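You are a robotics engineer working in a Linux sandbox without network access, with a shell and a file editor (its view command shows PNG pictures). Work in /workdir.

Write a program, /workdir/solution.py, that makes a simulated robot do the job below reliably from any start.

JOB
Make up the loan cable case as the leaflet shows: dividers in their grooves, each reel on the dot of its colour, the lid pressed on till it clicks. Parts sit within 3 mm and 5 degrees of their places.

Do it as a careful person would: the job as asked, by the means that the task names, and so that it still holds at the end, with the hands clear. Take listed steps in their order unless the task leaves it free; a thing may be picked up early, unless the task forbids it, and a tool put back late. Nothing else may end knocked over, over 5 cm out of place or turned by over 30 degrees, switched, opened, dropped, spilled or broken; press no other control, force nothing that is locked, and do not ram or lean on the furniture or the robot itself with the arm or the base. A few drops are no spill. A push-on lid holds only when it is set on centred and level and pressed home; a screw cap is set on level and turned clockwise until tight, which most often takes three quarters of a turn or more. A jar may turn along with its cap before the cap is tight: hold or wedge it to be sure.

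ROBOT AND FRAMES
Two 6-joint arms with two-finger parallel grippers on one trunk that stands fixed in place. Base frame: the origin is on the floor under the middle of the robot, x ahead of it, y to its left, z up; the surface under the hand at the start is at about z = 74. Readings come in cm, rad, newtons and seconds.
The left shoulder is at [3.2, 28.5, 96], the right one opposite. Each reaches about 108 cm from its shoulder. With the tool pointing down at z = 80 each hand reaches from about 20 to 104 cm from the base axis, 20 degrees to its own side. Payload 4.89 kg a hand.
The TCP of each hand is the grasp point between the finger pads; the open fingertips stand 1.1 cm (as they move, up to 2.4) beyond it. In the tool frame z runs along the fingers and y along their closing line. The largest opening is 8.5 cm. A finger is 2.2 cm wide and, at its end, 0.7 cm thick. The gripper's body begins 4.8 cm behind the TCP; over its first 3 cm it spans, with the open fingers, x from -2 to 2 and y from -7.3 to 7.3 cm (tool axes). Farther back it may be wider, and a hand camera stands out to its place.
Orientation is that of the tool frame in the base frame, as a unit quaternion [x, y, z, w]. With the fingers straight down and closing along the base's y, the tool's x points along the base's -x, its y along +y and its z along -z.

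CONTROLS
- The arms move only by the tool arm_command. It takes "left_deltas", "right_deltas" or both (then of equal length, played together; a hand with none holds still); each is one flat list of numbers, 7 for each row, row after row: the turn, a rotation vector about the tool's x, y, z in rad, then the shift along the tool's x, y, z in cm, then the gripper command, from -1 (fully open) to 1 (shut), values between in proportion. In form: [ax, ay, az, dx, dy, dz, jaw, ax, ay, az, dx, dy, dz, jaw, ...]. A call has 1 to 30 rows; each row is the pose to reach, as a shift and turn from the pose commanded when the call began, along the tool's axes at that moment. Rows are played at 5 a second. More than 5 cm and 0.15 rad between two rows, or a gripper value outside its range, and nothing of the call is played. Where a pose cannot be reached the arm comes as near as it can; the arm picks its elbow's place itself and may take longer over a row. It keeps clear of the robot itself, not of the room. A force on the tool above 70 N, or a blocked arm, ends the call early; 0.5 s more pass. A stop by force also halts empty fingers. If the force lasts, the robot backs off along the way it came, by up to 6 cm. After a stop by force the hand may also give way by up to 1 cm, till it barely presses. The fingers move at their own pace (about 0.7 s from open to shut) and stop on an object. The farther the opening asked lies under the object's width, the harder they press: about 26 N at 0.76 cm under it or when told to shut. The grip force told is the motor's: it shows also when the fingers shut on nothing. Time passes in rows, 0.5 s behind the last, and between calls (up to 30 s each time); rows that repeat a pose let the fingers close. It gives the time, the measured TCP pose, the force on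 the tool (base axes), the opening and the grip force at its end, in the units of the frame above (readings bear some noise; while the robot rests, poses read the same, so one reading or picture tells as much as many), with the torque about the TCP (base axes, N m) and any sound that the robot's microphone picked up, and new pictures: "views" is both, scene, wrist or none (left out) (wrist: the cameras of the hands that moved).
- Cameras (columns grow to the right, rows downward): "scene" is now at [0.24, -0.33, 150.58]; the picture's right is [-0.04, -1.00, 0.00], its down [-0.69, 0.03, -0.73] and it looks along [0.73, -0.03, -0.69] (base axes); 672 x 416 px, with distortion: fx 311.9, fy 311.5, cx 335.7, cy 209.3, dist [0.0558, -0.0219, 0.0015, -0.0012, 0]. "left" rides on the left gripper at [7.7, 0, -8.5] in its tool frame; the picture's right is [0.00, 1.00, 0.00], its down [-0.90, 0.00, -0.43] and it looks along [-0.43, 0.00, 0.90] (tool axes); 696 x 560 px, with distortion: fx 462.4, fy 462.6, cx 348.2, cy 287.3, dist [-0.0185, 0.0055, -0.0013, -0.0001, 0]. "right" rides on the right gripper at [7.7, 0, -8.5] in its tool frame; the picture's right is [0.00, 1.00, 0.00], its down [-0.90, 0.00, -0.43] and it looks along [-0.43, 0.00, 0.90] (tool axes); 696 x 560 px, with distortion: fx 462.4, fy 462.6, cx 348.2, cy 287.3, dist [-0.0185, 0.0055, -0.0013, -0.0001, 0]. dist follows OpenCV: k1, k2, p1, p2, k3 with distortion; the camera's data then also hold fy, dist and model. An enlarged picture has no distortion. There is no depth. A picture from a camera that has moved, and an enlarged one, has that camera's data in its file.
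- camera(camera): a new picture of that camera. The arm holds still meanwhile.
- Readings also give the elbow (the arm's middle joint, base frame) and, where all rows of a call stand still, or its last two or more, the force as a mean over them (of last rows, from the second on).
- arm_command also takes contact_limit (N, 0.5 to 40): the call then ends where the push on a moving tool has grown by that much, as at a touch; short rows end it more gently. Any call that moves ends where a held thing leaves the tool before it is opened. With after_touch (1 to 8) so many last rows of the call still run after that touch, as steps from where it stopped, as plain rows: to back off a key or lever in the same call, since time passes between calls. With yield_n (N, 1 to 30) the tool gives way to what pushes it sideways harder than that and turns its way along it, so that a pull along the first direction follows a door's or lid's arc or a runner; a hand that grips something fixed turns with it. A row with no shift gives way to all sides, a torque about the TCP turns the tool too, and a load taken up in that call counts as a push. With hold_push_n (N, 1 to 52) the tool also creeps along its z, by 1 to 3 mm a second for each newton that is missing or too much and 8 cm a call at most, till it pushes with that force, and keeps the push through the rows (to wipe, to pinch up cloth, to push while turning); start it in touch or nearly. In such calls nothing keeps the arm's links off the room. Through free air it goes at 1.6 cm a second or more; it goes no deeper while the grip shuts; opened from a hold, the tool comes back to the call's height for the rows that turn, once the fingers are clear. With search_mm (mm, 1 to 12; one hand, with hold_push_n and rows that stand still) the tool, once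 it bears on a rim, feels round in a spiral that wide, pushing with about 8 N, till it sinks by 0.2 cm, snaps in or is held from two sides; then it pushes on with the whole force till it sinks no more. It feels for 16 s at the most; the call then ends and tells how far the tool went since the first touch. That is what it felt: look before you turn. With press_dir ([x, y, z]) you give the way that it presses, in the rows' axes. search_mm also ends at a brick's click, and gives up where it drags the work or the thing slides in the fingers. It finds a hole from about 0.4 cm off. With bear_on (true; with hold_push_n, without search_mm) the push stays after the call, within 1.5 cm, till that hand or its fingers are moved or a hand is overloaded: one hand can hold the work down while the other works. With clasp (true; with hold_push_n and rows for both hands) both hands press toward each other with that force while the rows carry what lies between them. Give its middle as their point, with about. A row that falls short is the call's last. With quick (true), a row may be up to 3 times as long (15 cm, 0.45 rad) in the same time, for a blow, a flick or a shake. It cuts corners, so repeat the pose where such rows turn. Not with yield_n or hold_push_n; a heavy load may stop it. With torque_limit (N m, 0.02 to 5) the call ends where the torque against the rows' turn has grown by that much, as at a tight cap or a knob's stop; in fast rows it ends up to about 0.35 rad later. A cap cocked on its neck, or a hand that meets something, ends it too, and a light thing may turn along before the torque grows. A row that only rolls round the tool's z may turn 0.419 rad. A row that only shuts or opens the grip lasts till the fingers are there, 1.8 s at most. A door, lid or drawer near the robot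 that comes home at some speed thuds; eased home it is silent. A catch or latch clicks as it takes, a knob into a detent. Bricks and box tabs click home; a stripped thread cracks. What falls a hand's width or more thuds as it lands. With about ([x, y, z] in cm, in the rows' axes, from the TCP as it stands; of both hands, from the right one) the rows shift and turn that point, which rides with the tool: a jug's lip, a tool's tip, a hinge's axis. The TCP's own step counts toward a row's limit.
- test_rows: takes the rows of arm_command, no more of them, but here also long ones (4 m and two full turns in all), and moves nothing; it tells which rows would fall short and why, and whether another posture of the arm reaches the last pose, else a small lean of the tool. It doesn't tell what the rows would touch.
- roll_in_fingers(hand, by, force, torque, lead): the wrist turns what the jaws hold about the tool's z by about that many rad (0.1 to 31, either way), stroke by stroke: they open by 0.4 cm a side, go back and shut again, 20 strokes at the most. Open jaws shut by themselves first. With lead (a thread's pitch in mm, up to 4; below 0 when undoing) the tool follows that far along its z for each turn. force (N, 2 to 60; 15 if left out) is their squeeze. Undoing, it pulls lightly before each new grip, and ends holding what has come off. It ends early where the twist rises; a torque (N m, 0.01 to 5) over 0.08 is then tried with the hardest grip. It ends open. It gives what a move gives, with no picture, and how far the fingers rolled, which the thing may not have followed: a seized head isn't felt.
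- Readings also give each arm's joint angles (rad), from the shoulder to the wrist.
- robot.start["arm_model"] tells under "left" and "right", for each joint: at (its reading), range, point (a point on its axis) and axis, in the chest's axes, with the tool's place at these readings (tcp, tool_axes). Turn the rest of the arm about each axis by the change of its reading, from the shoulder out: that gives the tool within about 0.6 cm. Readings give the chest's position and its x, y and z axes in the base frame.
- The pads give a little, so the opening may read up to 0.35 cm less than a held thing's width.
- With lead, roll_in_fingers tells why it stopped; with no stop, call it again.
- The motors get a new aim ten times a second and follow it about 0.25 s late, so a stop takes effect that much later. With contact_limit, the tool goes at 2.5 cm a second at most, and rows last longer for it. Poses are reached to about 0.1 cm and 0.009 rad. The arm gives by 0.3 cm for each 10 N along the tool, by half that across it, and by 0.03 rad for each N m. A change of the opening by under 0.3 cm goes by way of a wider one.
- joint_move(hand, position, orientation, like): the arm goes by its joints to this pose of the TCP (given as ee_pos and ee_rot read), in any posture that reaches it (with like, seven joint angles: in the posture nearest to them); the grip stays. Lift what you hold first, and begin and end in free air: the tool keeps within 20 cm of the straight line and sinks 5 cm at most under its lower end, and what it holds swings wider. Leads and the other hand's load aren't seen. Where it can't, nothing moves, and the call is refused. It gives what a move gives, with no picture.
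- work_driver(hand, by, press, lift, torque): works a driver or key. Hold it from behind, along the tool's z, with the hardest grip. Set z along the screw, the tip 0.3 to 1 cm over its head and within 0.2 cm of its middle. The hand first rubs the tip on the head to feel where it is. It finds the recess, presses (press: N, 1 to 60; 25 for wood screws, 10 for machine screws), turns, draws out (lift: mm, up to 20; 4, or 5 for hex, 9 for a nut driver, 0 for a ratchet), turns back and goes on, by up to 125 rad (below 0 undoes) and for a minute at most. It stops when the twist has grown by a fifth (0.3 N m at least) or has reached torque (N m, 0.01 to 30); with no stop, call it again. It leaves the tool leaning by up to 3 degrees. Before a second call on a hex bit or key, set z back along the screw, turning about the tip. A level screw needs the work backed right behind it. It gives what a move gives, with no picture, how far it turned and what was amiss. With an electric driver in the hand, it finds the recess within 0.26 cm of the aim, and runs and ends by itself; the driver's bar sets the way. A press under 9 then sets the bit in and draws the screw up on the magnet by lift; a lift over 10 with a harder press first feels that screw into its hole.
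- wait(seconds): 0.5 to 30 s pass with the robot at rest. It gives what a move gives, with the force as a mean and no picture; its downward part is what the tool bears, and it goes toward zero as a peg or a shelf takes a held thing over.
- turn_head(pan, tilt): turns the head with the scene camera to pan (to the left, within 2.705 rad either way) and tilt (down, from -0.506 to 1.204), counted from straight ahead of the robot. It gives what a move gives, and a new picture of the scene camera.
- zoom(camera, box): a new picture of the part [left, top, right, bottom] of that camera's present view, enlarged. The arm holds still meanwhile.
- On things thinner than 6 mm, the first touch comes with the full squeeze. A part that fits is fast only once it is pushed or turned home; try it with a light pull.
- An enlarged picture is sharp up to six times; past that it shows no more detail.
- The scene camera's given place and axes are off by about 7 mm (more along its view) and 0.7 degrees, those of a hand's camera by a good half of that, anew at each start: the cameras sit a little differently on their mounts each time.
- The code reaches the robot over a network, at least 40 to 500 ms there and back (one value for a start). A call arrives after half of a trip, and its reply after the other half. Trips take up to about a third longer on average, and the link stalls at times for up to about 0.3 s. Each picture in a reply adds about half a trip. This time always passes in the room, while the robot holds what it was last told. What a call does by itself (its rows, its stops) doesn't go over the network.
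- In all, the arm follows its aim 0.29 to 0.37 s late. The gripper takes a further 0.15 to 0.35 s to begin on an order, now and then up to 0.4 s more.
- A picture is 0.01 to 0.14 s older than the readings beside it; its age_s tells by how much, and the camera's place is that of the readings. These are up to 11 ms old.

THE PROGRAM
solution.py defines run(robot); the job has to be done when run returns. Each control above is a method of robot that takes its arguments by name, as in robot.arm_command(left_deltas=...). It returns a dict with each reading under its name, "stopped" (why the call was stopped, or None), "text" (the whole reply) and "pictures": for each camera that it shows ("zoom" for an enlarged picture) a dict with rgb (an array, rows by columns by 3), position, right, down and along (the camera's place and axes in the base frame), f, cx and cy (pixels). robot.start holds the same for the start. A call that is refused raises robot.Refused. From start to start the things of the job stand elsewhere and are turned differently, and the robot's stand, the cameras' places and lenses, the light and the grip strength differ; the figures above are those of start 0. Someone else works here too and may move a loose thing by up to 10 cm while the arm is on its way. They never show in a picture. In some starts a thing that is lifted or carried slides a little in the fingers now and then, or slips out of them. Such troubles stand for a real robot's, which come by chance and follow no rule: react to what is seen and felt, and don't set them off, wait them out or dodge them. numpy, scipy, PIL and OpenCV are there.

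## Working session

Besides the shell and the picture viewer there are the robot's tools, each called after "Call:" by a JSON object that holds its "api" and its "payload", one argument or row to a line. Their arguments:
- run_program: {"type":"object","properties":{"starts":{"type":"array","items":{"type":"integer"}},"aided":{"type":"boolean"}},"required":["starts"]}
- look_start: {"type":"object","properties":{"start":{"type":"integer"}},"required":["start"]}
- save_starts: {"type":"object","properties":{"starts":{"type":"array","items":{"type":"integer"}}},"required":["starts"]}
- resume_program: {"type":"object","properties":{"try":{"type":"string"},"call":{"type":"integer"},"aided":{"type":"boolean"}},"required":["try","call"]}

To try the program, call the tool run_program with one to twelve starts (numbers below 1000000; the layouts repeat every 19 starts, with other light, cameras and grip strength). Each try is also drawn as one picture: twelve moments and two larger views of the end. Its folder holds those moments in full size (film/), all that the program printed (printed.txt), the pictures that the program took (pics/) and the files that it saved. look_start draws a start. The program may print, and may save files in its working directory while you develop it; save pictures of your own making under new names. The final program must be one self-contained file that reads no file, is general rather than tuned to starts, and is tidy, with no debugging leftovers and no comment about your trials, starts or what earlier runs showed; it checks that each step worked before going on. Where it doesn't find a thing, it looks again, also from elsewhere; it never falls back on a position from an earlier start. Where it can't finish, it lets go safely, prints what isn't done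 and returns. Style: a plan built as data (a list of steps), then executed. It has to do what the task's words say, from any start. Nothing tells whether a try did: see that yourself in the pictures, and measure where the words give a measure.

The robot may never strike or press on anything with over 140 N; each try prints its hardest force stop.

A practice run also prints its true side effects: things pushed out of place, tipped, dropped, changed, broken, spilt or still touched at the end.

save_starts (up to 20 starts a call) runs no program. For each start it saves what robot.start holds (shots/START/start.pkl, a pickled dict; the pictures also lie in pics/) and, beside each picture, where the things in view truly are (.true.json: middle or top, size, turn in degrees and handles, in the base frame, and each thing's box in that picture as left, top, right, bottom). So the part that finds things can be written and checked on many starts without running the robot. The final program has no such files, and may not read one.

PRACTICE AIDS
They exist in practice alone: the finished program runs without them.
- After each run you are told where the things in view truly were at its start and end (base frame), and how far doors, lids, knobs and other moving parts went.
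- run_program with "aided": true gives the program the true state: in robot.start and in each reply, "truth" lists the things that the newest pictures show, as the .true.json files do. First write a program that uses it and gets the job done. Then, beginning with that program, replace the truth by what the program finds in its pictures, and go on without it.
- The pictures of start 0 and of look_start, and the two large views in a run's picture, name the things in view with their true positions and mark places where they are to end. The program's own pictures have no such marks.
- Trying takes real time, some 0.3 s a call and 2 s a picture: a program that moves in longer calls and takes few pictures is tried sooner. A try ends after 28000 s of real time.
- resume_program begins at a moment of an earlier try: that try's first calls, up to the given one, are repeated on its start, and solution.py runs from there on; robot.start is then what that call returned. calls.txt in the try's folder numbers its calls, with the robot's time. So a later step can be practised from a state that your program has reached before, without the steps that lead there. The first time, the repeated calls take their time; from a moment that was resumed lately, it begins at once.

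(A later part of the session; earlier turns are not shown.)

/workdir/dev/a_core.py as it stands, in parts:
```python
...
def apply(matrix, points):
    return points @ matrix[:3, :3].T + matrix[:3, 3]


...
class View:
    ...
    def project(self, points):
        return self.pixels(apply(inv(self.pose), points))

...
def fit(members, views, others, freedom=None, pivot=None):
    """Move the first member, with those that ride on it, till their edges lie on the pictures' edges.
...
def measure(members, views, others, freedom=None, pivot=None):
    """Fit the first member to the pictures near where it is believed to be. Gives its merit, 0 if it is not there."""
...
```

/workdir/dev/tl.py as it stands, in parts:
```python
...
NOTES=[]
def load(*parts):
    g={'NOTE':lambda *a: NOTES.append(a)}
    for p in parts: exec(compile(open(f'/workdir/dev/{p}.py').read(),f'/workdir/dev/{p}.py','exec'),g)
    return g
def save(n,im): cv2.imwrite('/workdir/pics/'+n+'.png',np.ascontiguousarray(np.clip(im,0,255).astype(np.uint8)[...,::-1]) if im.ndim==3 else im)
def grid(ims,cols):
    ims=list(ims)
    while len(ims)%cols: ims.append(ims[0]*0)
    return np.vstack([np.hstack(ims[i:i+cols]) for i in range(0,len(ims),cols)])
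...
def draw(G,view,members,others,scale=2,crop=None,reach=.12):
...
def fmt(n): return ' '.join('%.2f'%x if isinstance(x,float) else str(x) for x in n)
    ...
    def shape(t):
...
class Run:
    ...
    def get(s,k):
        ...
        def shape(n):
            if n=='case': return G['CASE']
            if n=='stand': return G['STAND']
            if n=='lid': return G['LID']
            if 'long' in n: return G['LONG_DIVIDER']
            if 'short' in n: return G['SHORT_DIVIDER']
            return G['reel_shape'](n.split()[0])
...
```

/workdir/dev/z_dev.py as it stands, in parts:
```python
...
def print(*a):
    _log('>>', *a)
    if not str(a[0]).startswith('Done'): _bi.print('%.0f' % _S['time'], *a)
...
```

```bash
cd /workdir/runs; awk '$1>196 && $1<246' 009_start5/out.txt | cut -c1-200
```

```text
 196.5     play#101 r 21  [ 87.88 -15.71  96.86] yaw 102 [  0. -26.] e [0.02 0.22 0.17] 0.3 w 8.53 F [-0.5, -0.1, -0.6]  
 197.7   measure#59 case sup 0.78 n 740 share 0.76 bal 44.7 [83.89 -0.59 75.8 ] err [-0.01  0.01 -0.  ] yaw -0.2 tilt 0.0/0
 197.7   LOCATE case True err [-0.01  0.01 -0.  ] yaw -0.2 tilt 0.0/0
 197.7   measure#60 first short divider sup 0.99 n 184 share 0.88 bal 17.4 [85.3  -3.59 80.2 ] err [-0.   -0.09  0.1 ] yaw -0.4 tilt 0.5/0
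 200.9     play#105 l 8  [83.33 -4.55 81.34] yaw -154 [-0. -0.] e [-0.02 -0.05 -0.07] 0.3 w 0.29 F [-0.4, 0.8, -0.5]  
 200.9   settle [ 0.04 -0.03 -0.07] [-0.13 -0.29 -0.04]
 203.6     play#106 l 9  [83.37 -4.53 81.49] yaw -154 [-0. -1.] e [-0.   -0.07  0.02] 0.3 w 0.29 F [0.3, 0.2, 1.2]  
 203.6   settle [-0.   -0.03  0.08] [ 0.05 -0.02 -0.04]
 206.2     play#107 l 9  [83.33 -4.42 81.34] yaw -154 [-0. -1.] e [-0.03  0.01 -0.05] 0.3 w 0.29 F [-0.4, 0.2, -0.3]  
 206.2   settle [-0.02  0.08 -0.07] [ 0.05 -0.02 -0.04]
 207.7     play#108 l 3 {'contact_limit': 5} [83.41 -4.42 80.32] yaw -154 [-0. -1.] e [ 0.05  0.01 -0.09] 0.3 w 0.29 F [-0.7, -0.1, 0.3]  
 209.0   measure#61 case sup 0.75 n 618 share 0.72 bal 34.1 [83.97 -0.57 75.8 ] err [ 0.07 -0.07 -0.  ] yaw -0.1 tilt 0.0/0
 209.0   LOCATE case True err [ 0.07 -0.07 -0.  ] yaw -0.1 tilt 0.0/0
 209.0   measure#62 first short divider sup 0.96 n 162 share 0.87 bal 15.2 [85.35 -3.55 78.27] err [-0.05 -0.05  0.17] yaw -0.2 tilt 0.1/1
 209.0   STAGE first short divider 2.6 [ 0.06 -0.05 -0.03] [-0.02  0.09 -0.14]
 212.6     play#112 l 10 {'contact_limit': 5} [83.44 -4.5  77.9 ] yaw -154 [-0. -0.] e [ 0.08 -0.07  0.65] 0.6 w 0.29 F [0.0, 0.5, 1.6] stopped in row 10 (left hand): the force on the tool changed by 
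 213.8   measure#63 case sup 0.77 n 545 share 0.71 bal 28.6 [83.95 -0.56 75.8 ] err [ 0.05 -0.06 -0.  ] yaw -0.0 tilt 0.0/0
 213.8   LOCATE case True err [ 0.05 -0.06 -0.  ] yaw -0.0 tilt 0.0/0
 213.8   measure#64 first short divider sup 0.83 n 126 share 0.86 bal 12.7 [85.15 -3.66 75.9 ] err [-0.25 -0.16  0.2 ] yaw -0.1 tilt 0.4/1
 213.8   STAGE first short divider 0 [ 0.29 -0.01  0.2 ] [ 0.05  0.35 -0.01]
 213.8 >> The first short divider caught on its way in; lifting it again.
 216.0     play#116 l 3  [83.38 -4.42 82.19] yaw -154 [-0. -1.] e [ 0.02  0.01 -0.02] 0.2 w 0.29 F [0.9, 0.2, 0.5]  
 217.3   measure#65 case sup 0.81 n 756 share 0.74 bal 41.7 [83.95 -0.53 75.8 ] err [ 0.05 -0.03 -0.  ] yaw -0.0 tilt 0.0/0
 217.3   LOCATE case True err [ 0.05 -0.03 -0.  ] yaw -0.0 tilt 0.0/0
 217.3   measure#66 first short divider sup 0.96 n 181 share 0.89 bal 17.5 [85.36 -3.52 80.09] err [-0.04 -0.02  0.09] yaw -0.1 tilt 0.3/1
 220.5     play#120 l 8  [83.48 -4.43 81.39] yaw -154 [-0. -1.] e [ 0.04 -0.   -0.05] 0.2 w 0.29 F [-0.6, 0.1, -1.1]  
 220.5   settle [-0.04 -0.02 -0.05] [ 0.02  0.16 -0.06]
 222.0     play#121 l 3 {'contact_limit': 5} [83.48 -4.41 80.44] yaw -154 [-0. -1.] e [0.04 0.02 0.01] 0.3 w 0.29 F [-0.6, -0.1, -0.3]  
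 223.2   measure#67 case sup 0.76 n 641 share 0.73 bal 36.0 [83.98 -0.52 75.8 ] err [-0.02 -0.02 -0.  ] yaw -0.0 tilt 0.0/0
 223.2   LOCATE case True err [-0.02 -0.02 -0.  ] yaw -0.0 tilt 0.0/0
 223.2   measure#68 first short divider sup 0.96 n 168 share 0.88 bal 15.4 [85.43 -3.52 78.35] err [-0.07 -0.02  0.15] yaw 0.0 tilt 0.3/1
 223.2   STAGE first short divider 2.6 [ 0.01 -0.    0.05] [-0.06 -0.26  0.08]
 226.8     play#125 l 10 {'contact_limit': 5} [83.52 -4.45 77.87] yaw -154 [-0. -1.] e [ 0.08 -0.02  0.7 ] 0.2 w 0.29 F [0.7, 1.0, -0.1] stopped in row 10 (left hand): the force on the tool changed by
 228.1   measure#69 case sup 0.78 n 543 share 0.72 bal 29.6 [84.03 -0.52 75.8 ] err [ 0.03 -0.02 -0.  ] yaw 0.1 tilt 0.0/0
 228.1   LOCATE case True err [ 0.03 -0.02 -0.  ] yaw 0.1 tilt 0.0/0
 228.1   measure#70 first short divider sup 0.86 n 120 share 0.86 bal 12.8 [85.24 -3.67 75.85] err [-0.26 -0.17  0.15] yaw 0.1 tilt 0.5/0
 228.1   STAGE first short divider 0 [0.31 0.03 0.15] [-0.12  0.53 -0.04]
 228.1 >> The first short divider caught on its way in; lifting it again.
 230.3     play#129 l 3  [83.43 -4.46 82.21] yaw -154 [-0. -1.] e [-0.01 -0.03 -0.03] 0.1 w 0.29 F [0.1, 0.0, -0.3]  
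 231.6   measure#71 case sup 0.76 n 701 share 0.73 bal 41.2 [84.03 -0.52 75.8 ] err [ 0.03 -0.02 -0.  ] yaw -0.1 tilt 0.0/0
 231.6   LOCATE case True err [ 0.03 -0.02 -0.  ] yaw -0.1 tilt 0.0/0
 231.6   measure#72 first short divider sup 0.94 n 180 share 0.89 bal 17.3 [85.41 -3.56 80.18] err [ 0.01 -0.06  0.08] yaw 0.1 tilt 0.5/0
 234.8     play#133 l 8  [83.58 -4.42 81.41] yaw -154 [-0. -1.] e [ 0.04 -0.02  0.02] 0.1 w 0.29 F [0.4, -0.2, 0.3]  
 234.8   settle [-0.03 -0.04  0.02] [-0.09  0.06  0.01]
 236.4     play#134 l 4 {'contact_limit': 5} [83.56 -4.44 80.3 ] yaw -154 [-0. -1.] e [ 0.02 -0.04 -0.03] 0.1 w 0.29 F [-0.1, -0.4, -0.1]  
 237.7   measure#73 case sup 0.76 n 633 share 0.73 bal 35.3 [84.05 -0.54 75.8 ] err [ 0.05 -0.04 -0.  ] yaw 0.1 tilt 0.0/0
 237.7   LOCATE case True err [ 0.05 -0.04 -0.  ] yaw 0.1 tilt 0.0/0
 237.7   measure#74 first short divider sup 0.93 n 163 share 0.87 bal 15.1 [85.51 -3.56 78.24] err [-0.09 -0.06  0.14] yaw -0.1 tilt 0.2/1
 237.7   STAGE first short divider 2.6 [ 0.01  0.03 -0.06] [-0.15 -0.03 -0.15]
 241.1     play#138 l 9 {'contact_limit': 5} [83.59 -4.45 77.85] yaw -154 [-0. -1.] e [ 0.05 -0.05  0.67] 0.5 w 0.29 F [0.1, -0.4, 1.3] stopped in row 9 (left hand): the force on the tool changed by a
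 242.4   measure#75 case sup 0.77 n 550 share 0.71 bal 28.9 [84.11 -0.55 75.8 ] err [ 0.01 -0.05 -0.  ] yaw 0.3 tilt 0.0/0
 242.4   LOCATE case True err [ 0.01 -0.05 -0.  ] yaw 0.3 tilt 0.0/0
 242.4   measure#76 first short divider sup 0.88 n 128 share 0.86 bal 12.9 [85.32 -3.68 75.9 ] err [-0.18 -0.18  0.2 ] yaw 0.1 tilt 0.5/1
 242.4   STAGE first short divider 0 [0.3  0.01 0.2 ] [ 0.04  0.48 -0.16]
 242.4 >> The first short divider caught on its way in; lifting it again.
 244.6     play#142 l 3  [83.61 -4.49 82.13] yaw -154 [-1. -1.] e [ 0.07 -0.09 -0.04] 0.3 w 0.29 F [-0.2, 0.6, 0.8]  
 245.9   measure#77 case sup 0.73 n 681 share 0.74 bal 41.7 [84.11 -0.57 75.8 ] err [ 0.01 -0.07 -0.  ] yaw -0.1 tilt 0.0/0
 245.9   LOCATE case True err [ 0.01 -0.07 -0.  ] yaw -0.1 tilt 0.0/0
 245.9   measure#78 first short divider sup 0.94 n 179 share 0.88 bal 17.2 [85.54 -3.6  80.1 ] err [-0.06 -0.1   0.1 ] yaw 0.1 tilt 0.1/1
```

```bash
cd /workdir/dev; cat > t_z.py <<'EOF'
# t_z.py RUN k1 k2 ... : replay measure records and draw enlarged
from tl import *
G=load('a_core'); globals().update(G)
R=Run(G,sys.argv[1]); ims=[]
for k in sys.argv[2:]:
    raw=k.endswith('r'); k=int(k.rstrip('r'))
    members,views,others,r=R.get(k)
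    if not raw:
        P=members[0].pose; fit(members,views,others,r['freedom'],r['pivot']); Q=members[0].pose; members[0].pose=P
        ok=measure(members,views,others,r['freedom'],r['pivot']); members[0].pose=Q
        print(k,members[0].name,ok,[fmt(n[2:]) for n in NOTES],Q[:3,3]-P[:3,3]); NOTES.clear()
    for v in views[:4]:
        m=members[0]; px=v.project(apply(m.pose,m.shape.corners)); lo=np.clip(px.min(0)-15,0,v.size); hi=np.clip(px.max(0)+15,0,v.size)
        if (hi-lo).min()<10: continue
        sc=min(5,640/(hi-lo)[0],480/(hi-lo)[1]); sc=max(1,int(sc))
        a=draw(G,v,members,others,sc); a=cv2.getRectSubPix(a,(640,480),tuple(map(float,(lo+hi)/2*sc)))
        ims.append(255*(a/255.)**.75)
save('d',grid(ims,min(len(ims),3) if len(ims)!=4 else 2))
EOF
python t_z.py 009_start5 64r 64
```

```text
64 first short divider 10.607634973183123 ['0.83 126.89 0.86 12.71'] [-0.21 -0.11  0.03]
```

View /workdir/pics/d.png

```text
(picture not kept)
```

```bash
cd /workdir/runs; awk '$1>125 && $1<236' 009_start9/out.txt | cut -c1-215 | grep -v LOCATE
```

```text
 125.8     play#63 r 12  [ 60.21  -0.53 101.01] yaw 0 [  0. -26.] e [0.08 0.06 0.02] 0.1 w 8.54 F [-0.3, 0.5, 0.0]  
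 127.1   measure#45 case sup 0.92 n 687 share 0.93 bal 50.8 [76.98 -0.5  75.8 ] err [-0.02  0.   -0.  ] yaw 0.6 tilt 0.0/0
 127.1   measure#46 long divider sup 0.94 n 268 share 0.93 bal 32.3 [77.09 -0.55 80.28] err [-0.01 -0.05  0.08] yaw 0.7 tilt 1.2/0
 130.1     play#67 l 8  [76.99 -0.41 81.55] yaw -89 [ 0. -1.] e [-0.05  0.02  0.1 ] 0.2 w 0.27 F [0.0, -0.5, -0.2]  
 130.1   settle [-0.01  0.05  0.1 ] [-0.1  -0.14  0.01]
 132.8     play#68 l 9  [77.08 -0.46 81.43] yaw -89 [ 0. -1.] e [-0.01 -0.02  0.07] 0.2 w 0.27 F [0.6, 0.6, -0.2]  
 132.8   settle [ 0.03 -0.04 -0.02] [-0.02 -0.06  0.01]
 134.2     play#69 l 3 {'contact_limit': 5} [77.09 -0.41 80.36] yaw -89 [ 0. -1.] e [-0.    0.03  0.03] 0.2 w 0.27 F [-0.3, -1.5, 0.0]  
 135.4   measure#47 case sup 0.95 n 679 share 0.89 bal 35.6 [76.97 -0.48 75.8 ] err [-0.03  0.02 -0.  ] yaw 0.5 tilt 0.0/0
 135.4   measure#48 long divider sup 0.93 n 263 share 0.91 bal 29.8 [77.01 -0.46 78.25] err [-0.09 -0.06  0.05] yaw 0.6 tilt 0.1/1
 135.4   STAGE long divider 2.6 [ 0.02 -0.05 -0.05] [-0.03 -0.13  0.08]
 138.5     play#73 l 9 {'contact_limit': 5} [77.13 -0.47 78.09] yaw -89 [ 0. -1.] e [ 0.04 -0.03  0.91] 0.2 w 0.27 F [0.0, 0.6, -0.6]  ['left hand out of reach, approached as far as the arm can: row 8 (row 8: the ar
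 138.5 >> Trying again: the left arm stopped short: it could not follow.
 141.8     play#75 l 6  [77.1  -0.41 82.34] yaw -89 [ 0. -1.] e [0.07 0.02 0.02] 0.2 w 0.27 F [-0.1, 0.1, -0.3]  
 143.2     play#76 r 3  [ 60.1   -0.7  101.04] yaw 1 [ -0. -26.] e [0.02 0.07 0.07] 0.1 w 8.54 F [0.0, 0.9, 0.0]  
 144.4   measure#49 case sup 0.92 n 692 share 0.92 bal 50.2 [77.12 -0.49 75.8 ] err [ 0.02  0.01 -0.  ] yaw 0.5 tilt 0.0/0
 144.4   measure#50 long divider sup 0.96 n 272 share 0.91 bal 31.4 [77.03 -0.46 80.21] err [-0.07 -0.06  0.11] yaw 0.6 tilt 0.1/1
 147.4     play#80 l 8  [77.21 -0.44 81.54] yaw -89 [ 0. -1.] e [0.03 0.   0.07] 0.2 w 0.27 F [-1.0, -0.4, -0.4]  
 147.4   settle [-0.   -0.02  0.07] [-0.02  0.1   0.14]
 150.0     play#81 l 9  [77.13 -0.36 81.45] yaw -89 [ 0. -1.] e [-0.03  0.08  0.05] 0.1 w 0.27 F [0.1, 0.0, -0.5]  
 150.0   settle [-0.08  0.05 -0.02] [-0.02 -0.07 -0.19]
 152.7     play#82 l 9  [77.19 -0.46 81.48] yaw -89 [ 0. -1.] e [-0.02  0.06  0.06] 0.3 w 0.27 F [0.3, 0.4, 0.3]  
 152.7   settle [ 0.02 -0.    0.01] [-0.02  0.09 -0.19]
 154.3     play#83 l 4 {'contact_limit': 5} [77.19 -0.48 80.38] yaw -89 [ 0. -1.] e [-0.02  0.04  0.03] 0.2 w 0.27 F [0.3, -0.5, 0.0]  
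 155.5   measure#51 case sup 0.94 n 672 share 0.87 bal 34.6 [77.06 -0.51 75.8 ] err [-0.04 -0.01 -0.  ] yaw 0.5 tilt 0.0/0
 155.5   measure#52 long divider sup 0.94 n 265 share 0.91 bal 29.7 [77.12 -0.52 78.31] err [-0.08 -0.02  0.11] yaw 0.4 tilt 0.0/1
 155.5   STAGE long divider 2.6 [-0.01 -0.07  0.01] [-0.02 -0.04 -0.07]
 159.0     play#87 l 10 {'contact_limit': 5} [77.2  -0.48 77.93] yaw -89 [ 0. -0.] e [-0.01  0.04  0.79] 0.5 w 0.27 F [1.0, -0.7, 1.8] stopped in row 10 (left hand): the force on the tool changed by as much as  
 160.2   measure#53 case sup 0.96 n 610 share 0.87 bal 35.1 [77.09 -0.49 75.8 ] err [-0.11  0.01 -0.  ] yaw 0.1 tilt 0.0/0
 160.2   measure#54 long divider sup 0.90 n 251 share 0.85 bal 24.4 [77.13 -0.46 75.88] err [-0.07  0.04  0.08] yaw 0.4 tilt 0.5/1
 160.2   STAGE long divider 0 [ 0.03 -0.05  0.18] [-0.08 -0.48  0.3 ]
 162.6     play#91 l 3  [77.21 -0.45 77.89] yaw -89 [ 0. -1.] e [-0.    0.07 -0.04] 0.3 w 1.57 F [0.9, 0.2, -0.5]  
 164.0     play#92 l 3  [77.2  -0.35 81.87] yaw -89 [ 0. -1.] e [-0.03  0.1  -0.06] 0.3 w 1.57 F [-0.6, -0.6, 0.0]  
 169.1     play#93 l 16  [57.91 38.03 97.8 ] yaw 0 [ 0. -0.] e [-0.09  0.03 -0.2 ] 0.3 w 8.47 F [0.1, 0.2, 0.1]  
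 173.3     play#94 r 17  [76.9  -1.08 91.19] yaw 75 [-0.  1.] e [-0.06  0.05  0.11] 0.3 w 8.54 F [-0.1, 0.0, -0.6]  
 178.8     play#97 r 16  [76.53 -0.28 91.14] yaw -15 [-0.  0.] e [0.06 0.01 0.06] 0.1 w 8.54 F [-0.1, 0.4, 0.7]  
 180.0   measure#55 case sup 0.98 n 1529 share 0.90 bal 92.2 [77.14 -0.49 75.8 ] err [-0.06  0.01 -0.  ] yaw -0.5 tilt 0.0/0
 180.0   measure#56 long divider sup 0.90 n 264 share 0.81 bal 17.6 [77.16 -0.45 75.96] err [-0.04  0.05  0.26] yaw -0.5 tilt 1.8/0
 180.0   pick long divider right (np.float64(90.52793384238295), array([ 0.03, -0.  , -0.  ])) [-0.    0.    2.15] (0.3, 2.4, np.float64(1.7763568394002505e-15), False)
 185.7     play#100 r 18  [76.99 -0.47 82.61] yaw 90 [ 2. -0.] e [0.03 0.01 0.  ] 0.2 w 2.34 F [0.1, 0.0, -0.1]  
 186.9   measure#57 long divider sup 0.95 n 148 share 0.91 bal 4.1 [77.13 -0.45 75.97] err [-0.07  0.05  0.27] yaw -0.6 tilt 1.8/0
 188.4     play#103 r 2  [76.97 -0.47 80.66] yaw 90 [ 2. -0.] e [-0.01  0.    0.04] 0.3 w 2.34 F [0.1, 0.9, 0.0]  
 190.8     play#104 r 8 {'contact_limit': 3} [77.06 -0.49 78.2 ] yaw 90 [ 2. -0.] e [ 0.   -0.03  0.08] 0.2 w 2.34 F [-0.1, 0.0, 0.2]  
 192.8     play#105 r 3  [77.06 -0.5  78.2 ] yaw 90 [2. 0.] e [ 0.   -0.04  0.08] 0.2 w 0.27 F [0.3, -0.7, -0.3]  
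 194.4     play#106 r 4  [77.01 -0.49 82.84] yaw 90 [ 2. -0.] e [-0.05 -0.03  0.12] 0.3 w 0.27 F [0.0, 0.6, 0.3]  
 195.7   measure#58 long divider sup 1.00 n 80 share 0.81 bal 2.2 [77.04 -0.48 80.66] err [-0.06  0.02  0.26] yaw -0.3 tilt 2.0/2
 197.3     play#109 r 3  [77.19 -0.45 82.47] yaw 91 [-0.  0.] e [0.   0.04 0.12] 0.3 w 0.27 F [-0.1, 0.0, -1.0]  
 200.4     play#110 l 11  [ 60.53   3.74 101.01] yaw -14 [  0. -27.] e [-0.17  0.06 -0.07] 0.4 w 8.47 F [0.7, 0.6, 0.4]  
 201.6   measure#59 case sup 0.87 n 651 share 0.90 bal 49.3 [77.   -0.47 75.8 ] err [ 0.    0.03 -0.  ] yaw 0.0 tilt 0.0/0
 201.6   measure#60 long divider sup 0.98 n 249 share 0.91 bal 31.2 [77.14 -0.42 80.08] err [-0.06  0.08  0.08] yaw -0.8 tilt 1.2/0
 204.7     play#114 r 8  [77.03 -0.54 81.69] yaw 90 [-0. -1.] e [-0.02  0.04 -0.03] 0.4 w 0.27 F [0.0, 0.7, 0.4]  
 204.7   settle [ 0.04 -0.02 -0.03] [-0.18 -0.19 -0.32]
 207.3     play#115 r 9  [77.15 -0.54 81.72] yaw 91 [-1. -1.] e [ 0.08  0.08 -0.02] 0.4 w 0.27 F [0.7, -0.6, -0.7]  
 207.3   settle [0.04 0.1  0.  ] [ 0.39 -0.11  0.16]
 209.9     play#116 r 9  [77.   -0.59 81.7 ] yaw 90 [ 0. -1.] e [ 0.03  0.07 -0.04] 0.4 w 0.27 F [-0.2, 0.9, -0.6]  
 209.9   settle [-0.01 -0.05 -0.02] [-0.34 -0.03 -0.16]
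 211.3     play#117 r 3 {'contact_limit': 5} [77.   -0.58 80.69] yaw 90 [ 0. -1.] e [ 0.03  0.08 -0.02] 0.4 w 0.27 F [-0.1, 0.1, -0.2]  
 212.6   measure#61 case sup 0.86 n 621 share 0.91 bal 38.2 [77.   -0.47 75.8 ] err [ 0.    0.03 -0.  ] yaw 0.2 tilt 0.0/0
 212.6   measure#62 long divider sup 0.97 n 238 share 0.90 bal 28.4 [76.98 -0.5  78.32] err [-0.02  0.    0.12] yaw -0.1 tilt 0.4/1
 212.6   STAGE long divider 2.6 [-0.03  0.03  0.02] [-0.41  0.   -0.28]
 215.8     play#121 r 10 {'contact_limit': 5} [76.9  -0.66 78.36] yaw 90 [ 0. -1.] e [-0.07  0.    0.87] 0.4 w 0.27 F [-0.2, -0.3, -0.1] stopped in row 10 (right hand): the force on the tool changed by as much as 
 217.1   measure#63 case sup 0.88 n 560 share 0.92 bal 40.1 [76.87 -0.57 75.8 ] err [-0.03  0.03 -0.  ] yaw 0.4 tilt 0.0/0
 217.1   measure#64 long divider sup 0.93 n 208 share 0.85 bal 23.2 [76.87 -0.56 76.02] err [-0.03  0.04  0.12] yaw -0.1 tilt 0.6/1
 217.1   STAGE long divider 0 [0.02 0.   0.32] [-0.51  0.23 -0.5 ]
 217.1 >> The long divider caught on its way in; lifting it again.
 219.2     play#125 r 3  [76.87 -0.59 82.52] yaw 90 [-0. -1.] e [-0.1   0.07 -0.02] 0.5 w 0.27 F [-0.3, -0.8, 0.4]  
 220.4   measure#65 case sup 0.88 n 658 share 0.91 bal 51.0 [76.86 -0.6  75.8 ] err [-0.04 -0.   -0.  ] yaw 0.1 tilt 0.0/0
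 220.4   measure#66 long divider sup 0.99 n 250 share 0.92 bal 31.4 [76.83 -0.45 80.15] err [-0.07  0.05  0.15] yaw -0.1 tilt 0.2/1
 223.5     play#129 r 8  [76.93 -0.73 81.7 ] yaw 90 [-0. -1.] e [ 0.01  0.01 -0.02] 0.3 w 0.27 F [0.4, 0.6, 0.0]  
 223.5   settle [ 0.    0.01 -0.02] [-0.12  0.15 -0.25]
 224.9     play#130 r 3 {'contact_limit': 5} [76.9  -0.71 80.66] yaw 90 [-0. -1.] e [-0.02  0.03 -0.03] 0.3 w 0.27 F [0.2, 0.8, -0.3]  
 226.1   measure#67 case sup 0.86 n 622 share 0.88 bal 35.1 [76.86 -0.58 75.8 ] err [-0.04  0.02 -0.  ] yaw 0.2 tilt 0.0/0
 226.1   measure#68 long divider sup 0.98 n 242 share 0.91 bal 29.2 [76.86 -0.61 78.3 ] err [-0.04  0.09  0.1 ] yaw -0.1 tilt 0.2/1
 226.1   STAGE long divider 2.6 [-0.03 -0.   -0.  ] [-0.17 -0.04 -0.34]
 229.3     play#134 r 10 {'contact_limit': 5} [76.92 -0.81 78.37] yaw 90 [-0. -1.] e [ 0.   -0.07  0.88] 0.3 w 0.27 F [-0.1, -0.1, 0.3] stopped in row 9 (right hand): the force on the tool changed by as much as  
 230.6   measure#69 case sup 0.86 n 552 share 0.92 bal 39.9 [76.84 -0.73 75.8 ] err [-0.06 -0.03 -0.  ] yaw 0.4 tilt 0.0/0
 230.6   measure#70 long divider sup 0.93 n 209 share 0.86 bal 23.9 [76.87 -0.71 76.01] err [-0.03 -0.01  0.11] yaw -0.1 tilt 0.4/1
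 230.6   STAGE long divider 0 [ 0.02 -0.04  0.31] [-0.25  0.25 -0.58]
 230.6 >> The long divider caught on its way in; lifting it again.
 232.7     play#138 r 3  [76.86 -0.69 82.51] yaw 90 [-0. -1.] e [-0.06  0.05 -0.05] 0.3 w 0.27 F [0.6, 0.4, -0.2]  
 233.9   measure#71 case sup 0.86 n 651 share 0.90 bal 49.6 [76.87 -0.65 75.8 ] err [-0.03  0.05 -0.  ] yaw 0.1 tilt 0.0/0
 233.9   measure#72 long divider sup 1.00 n 251 share 0.92 bal 31.4 [76.82 -0.58 80.14] err [0.02 0.02 0.04] yaw -0.1 tilt 0.3/1
```

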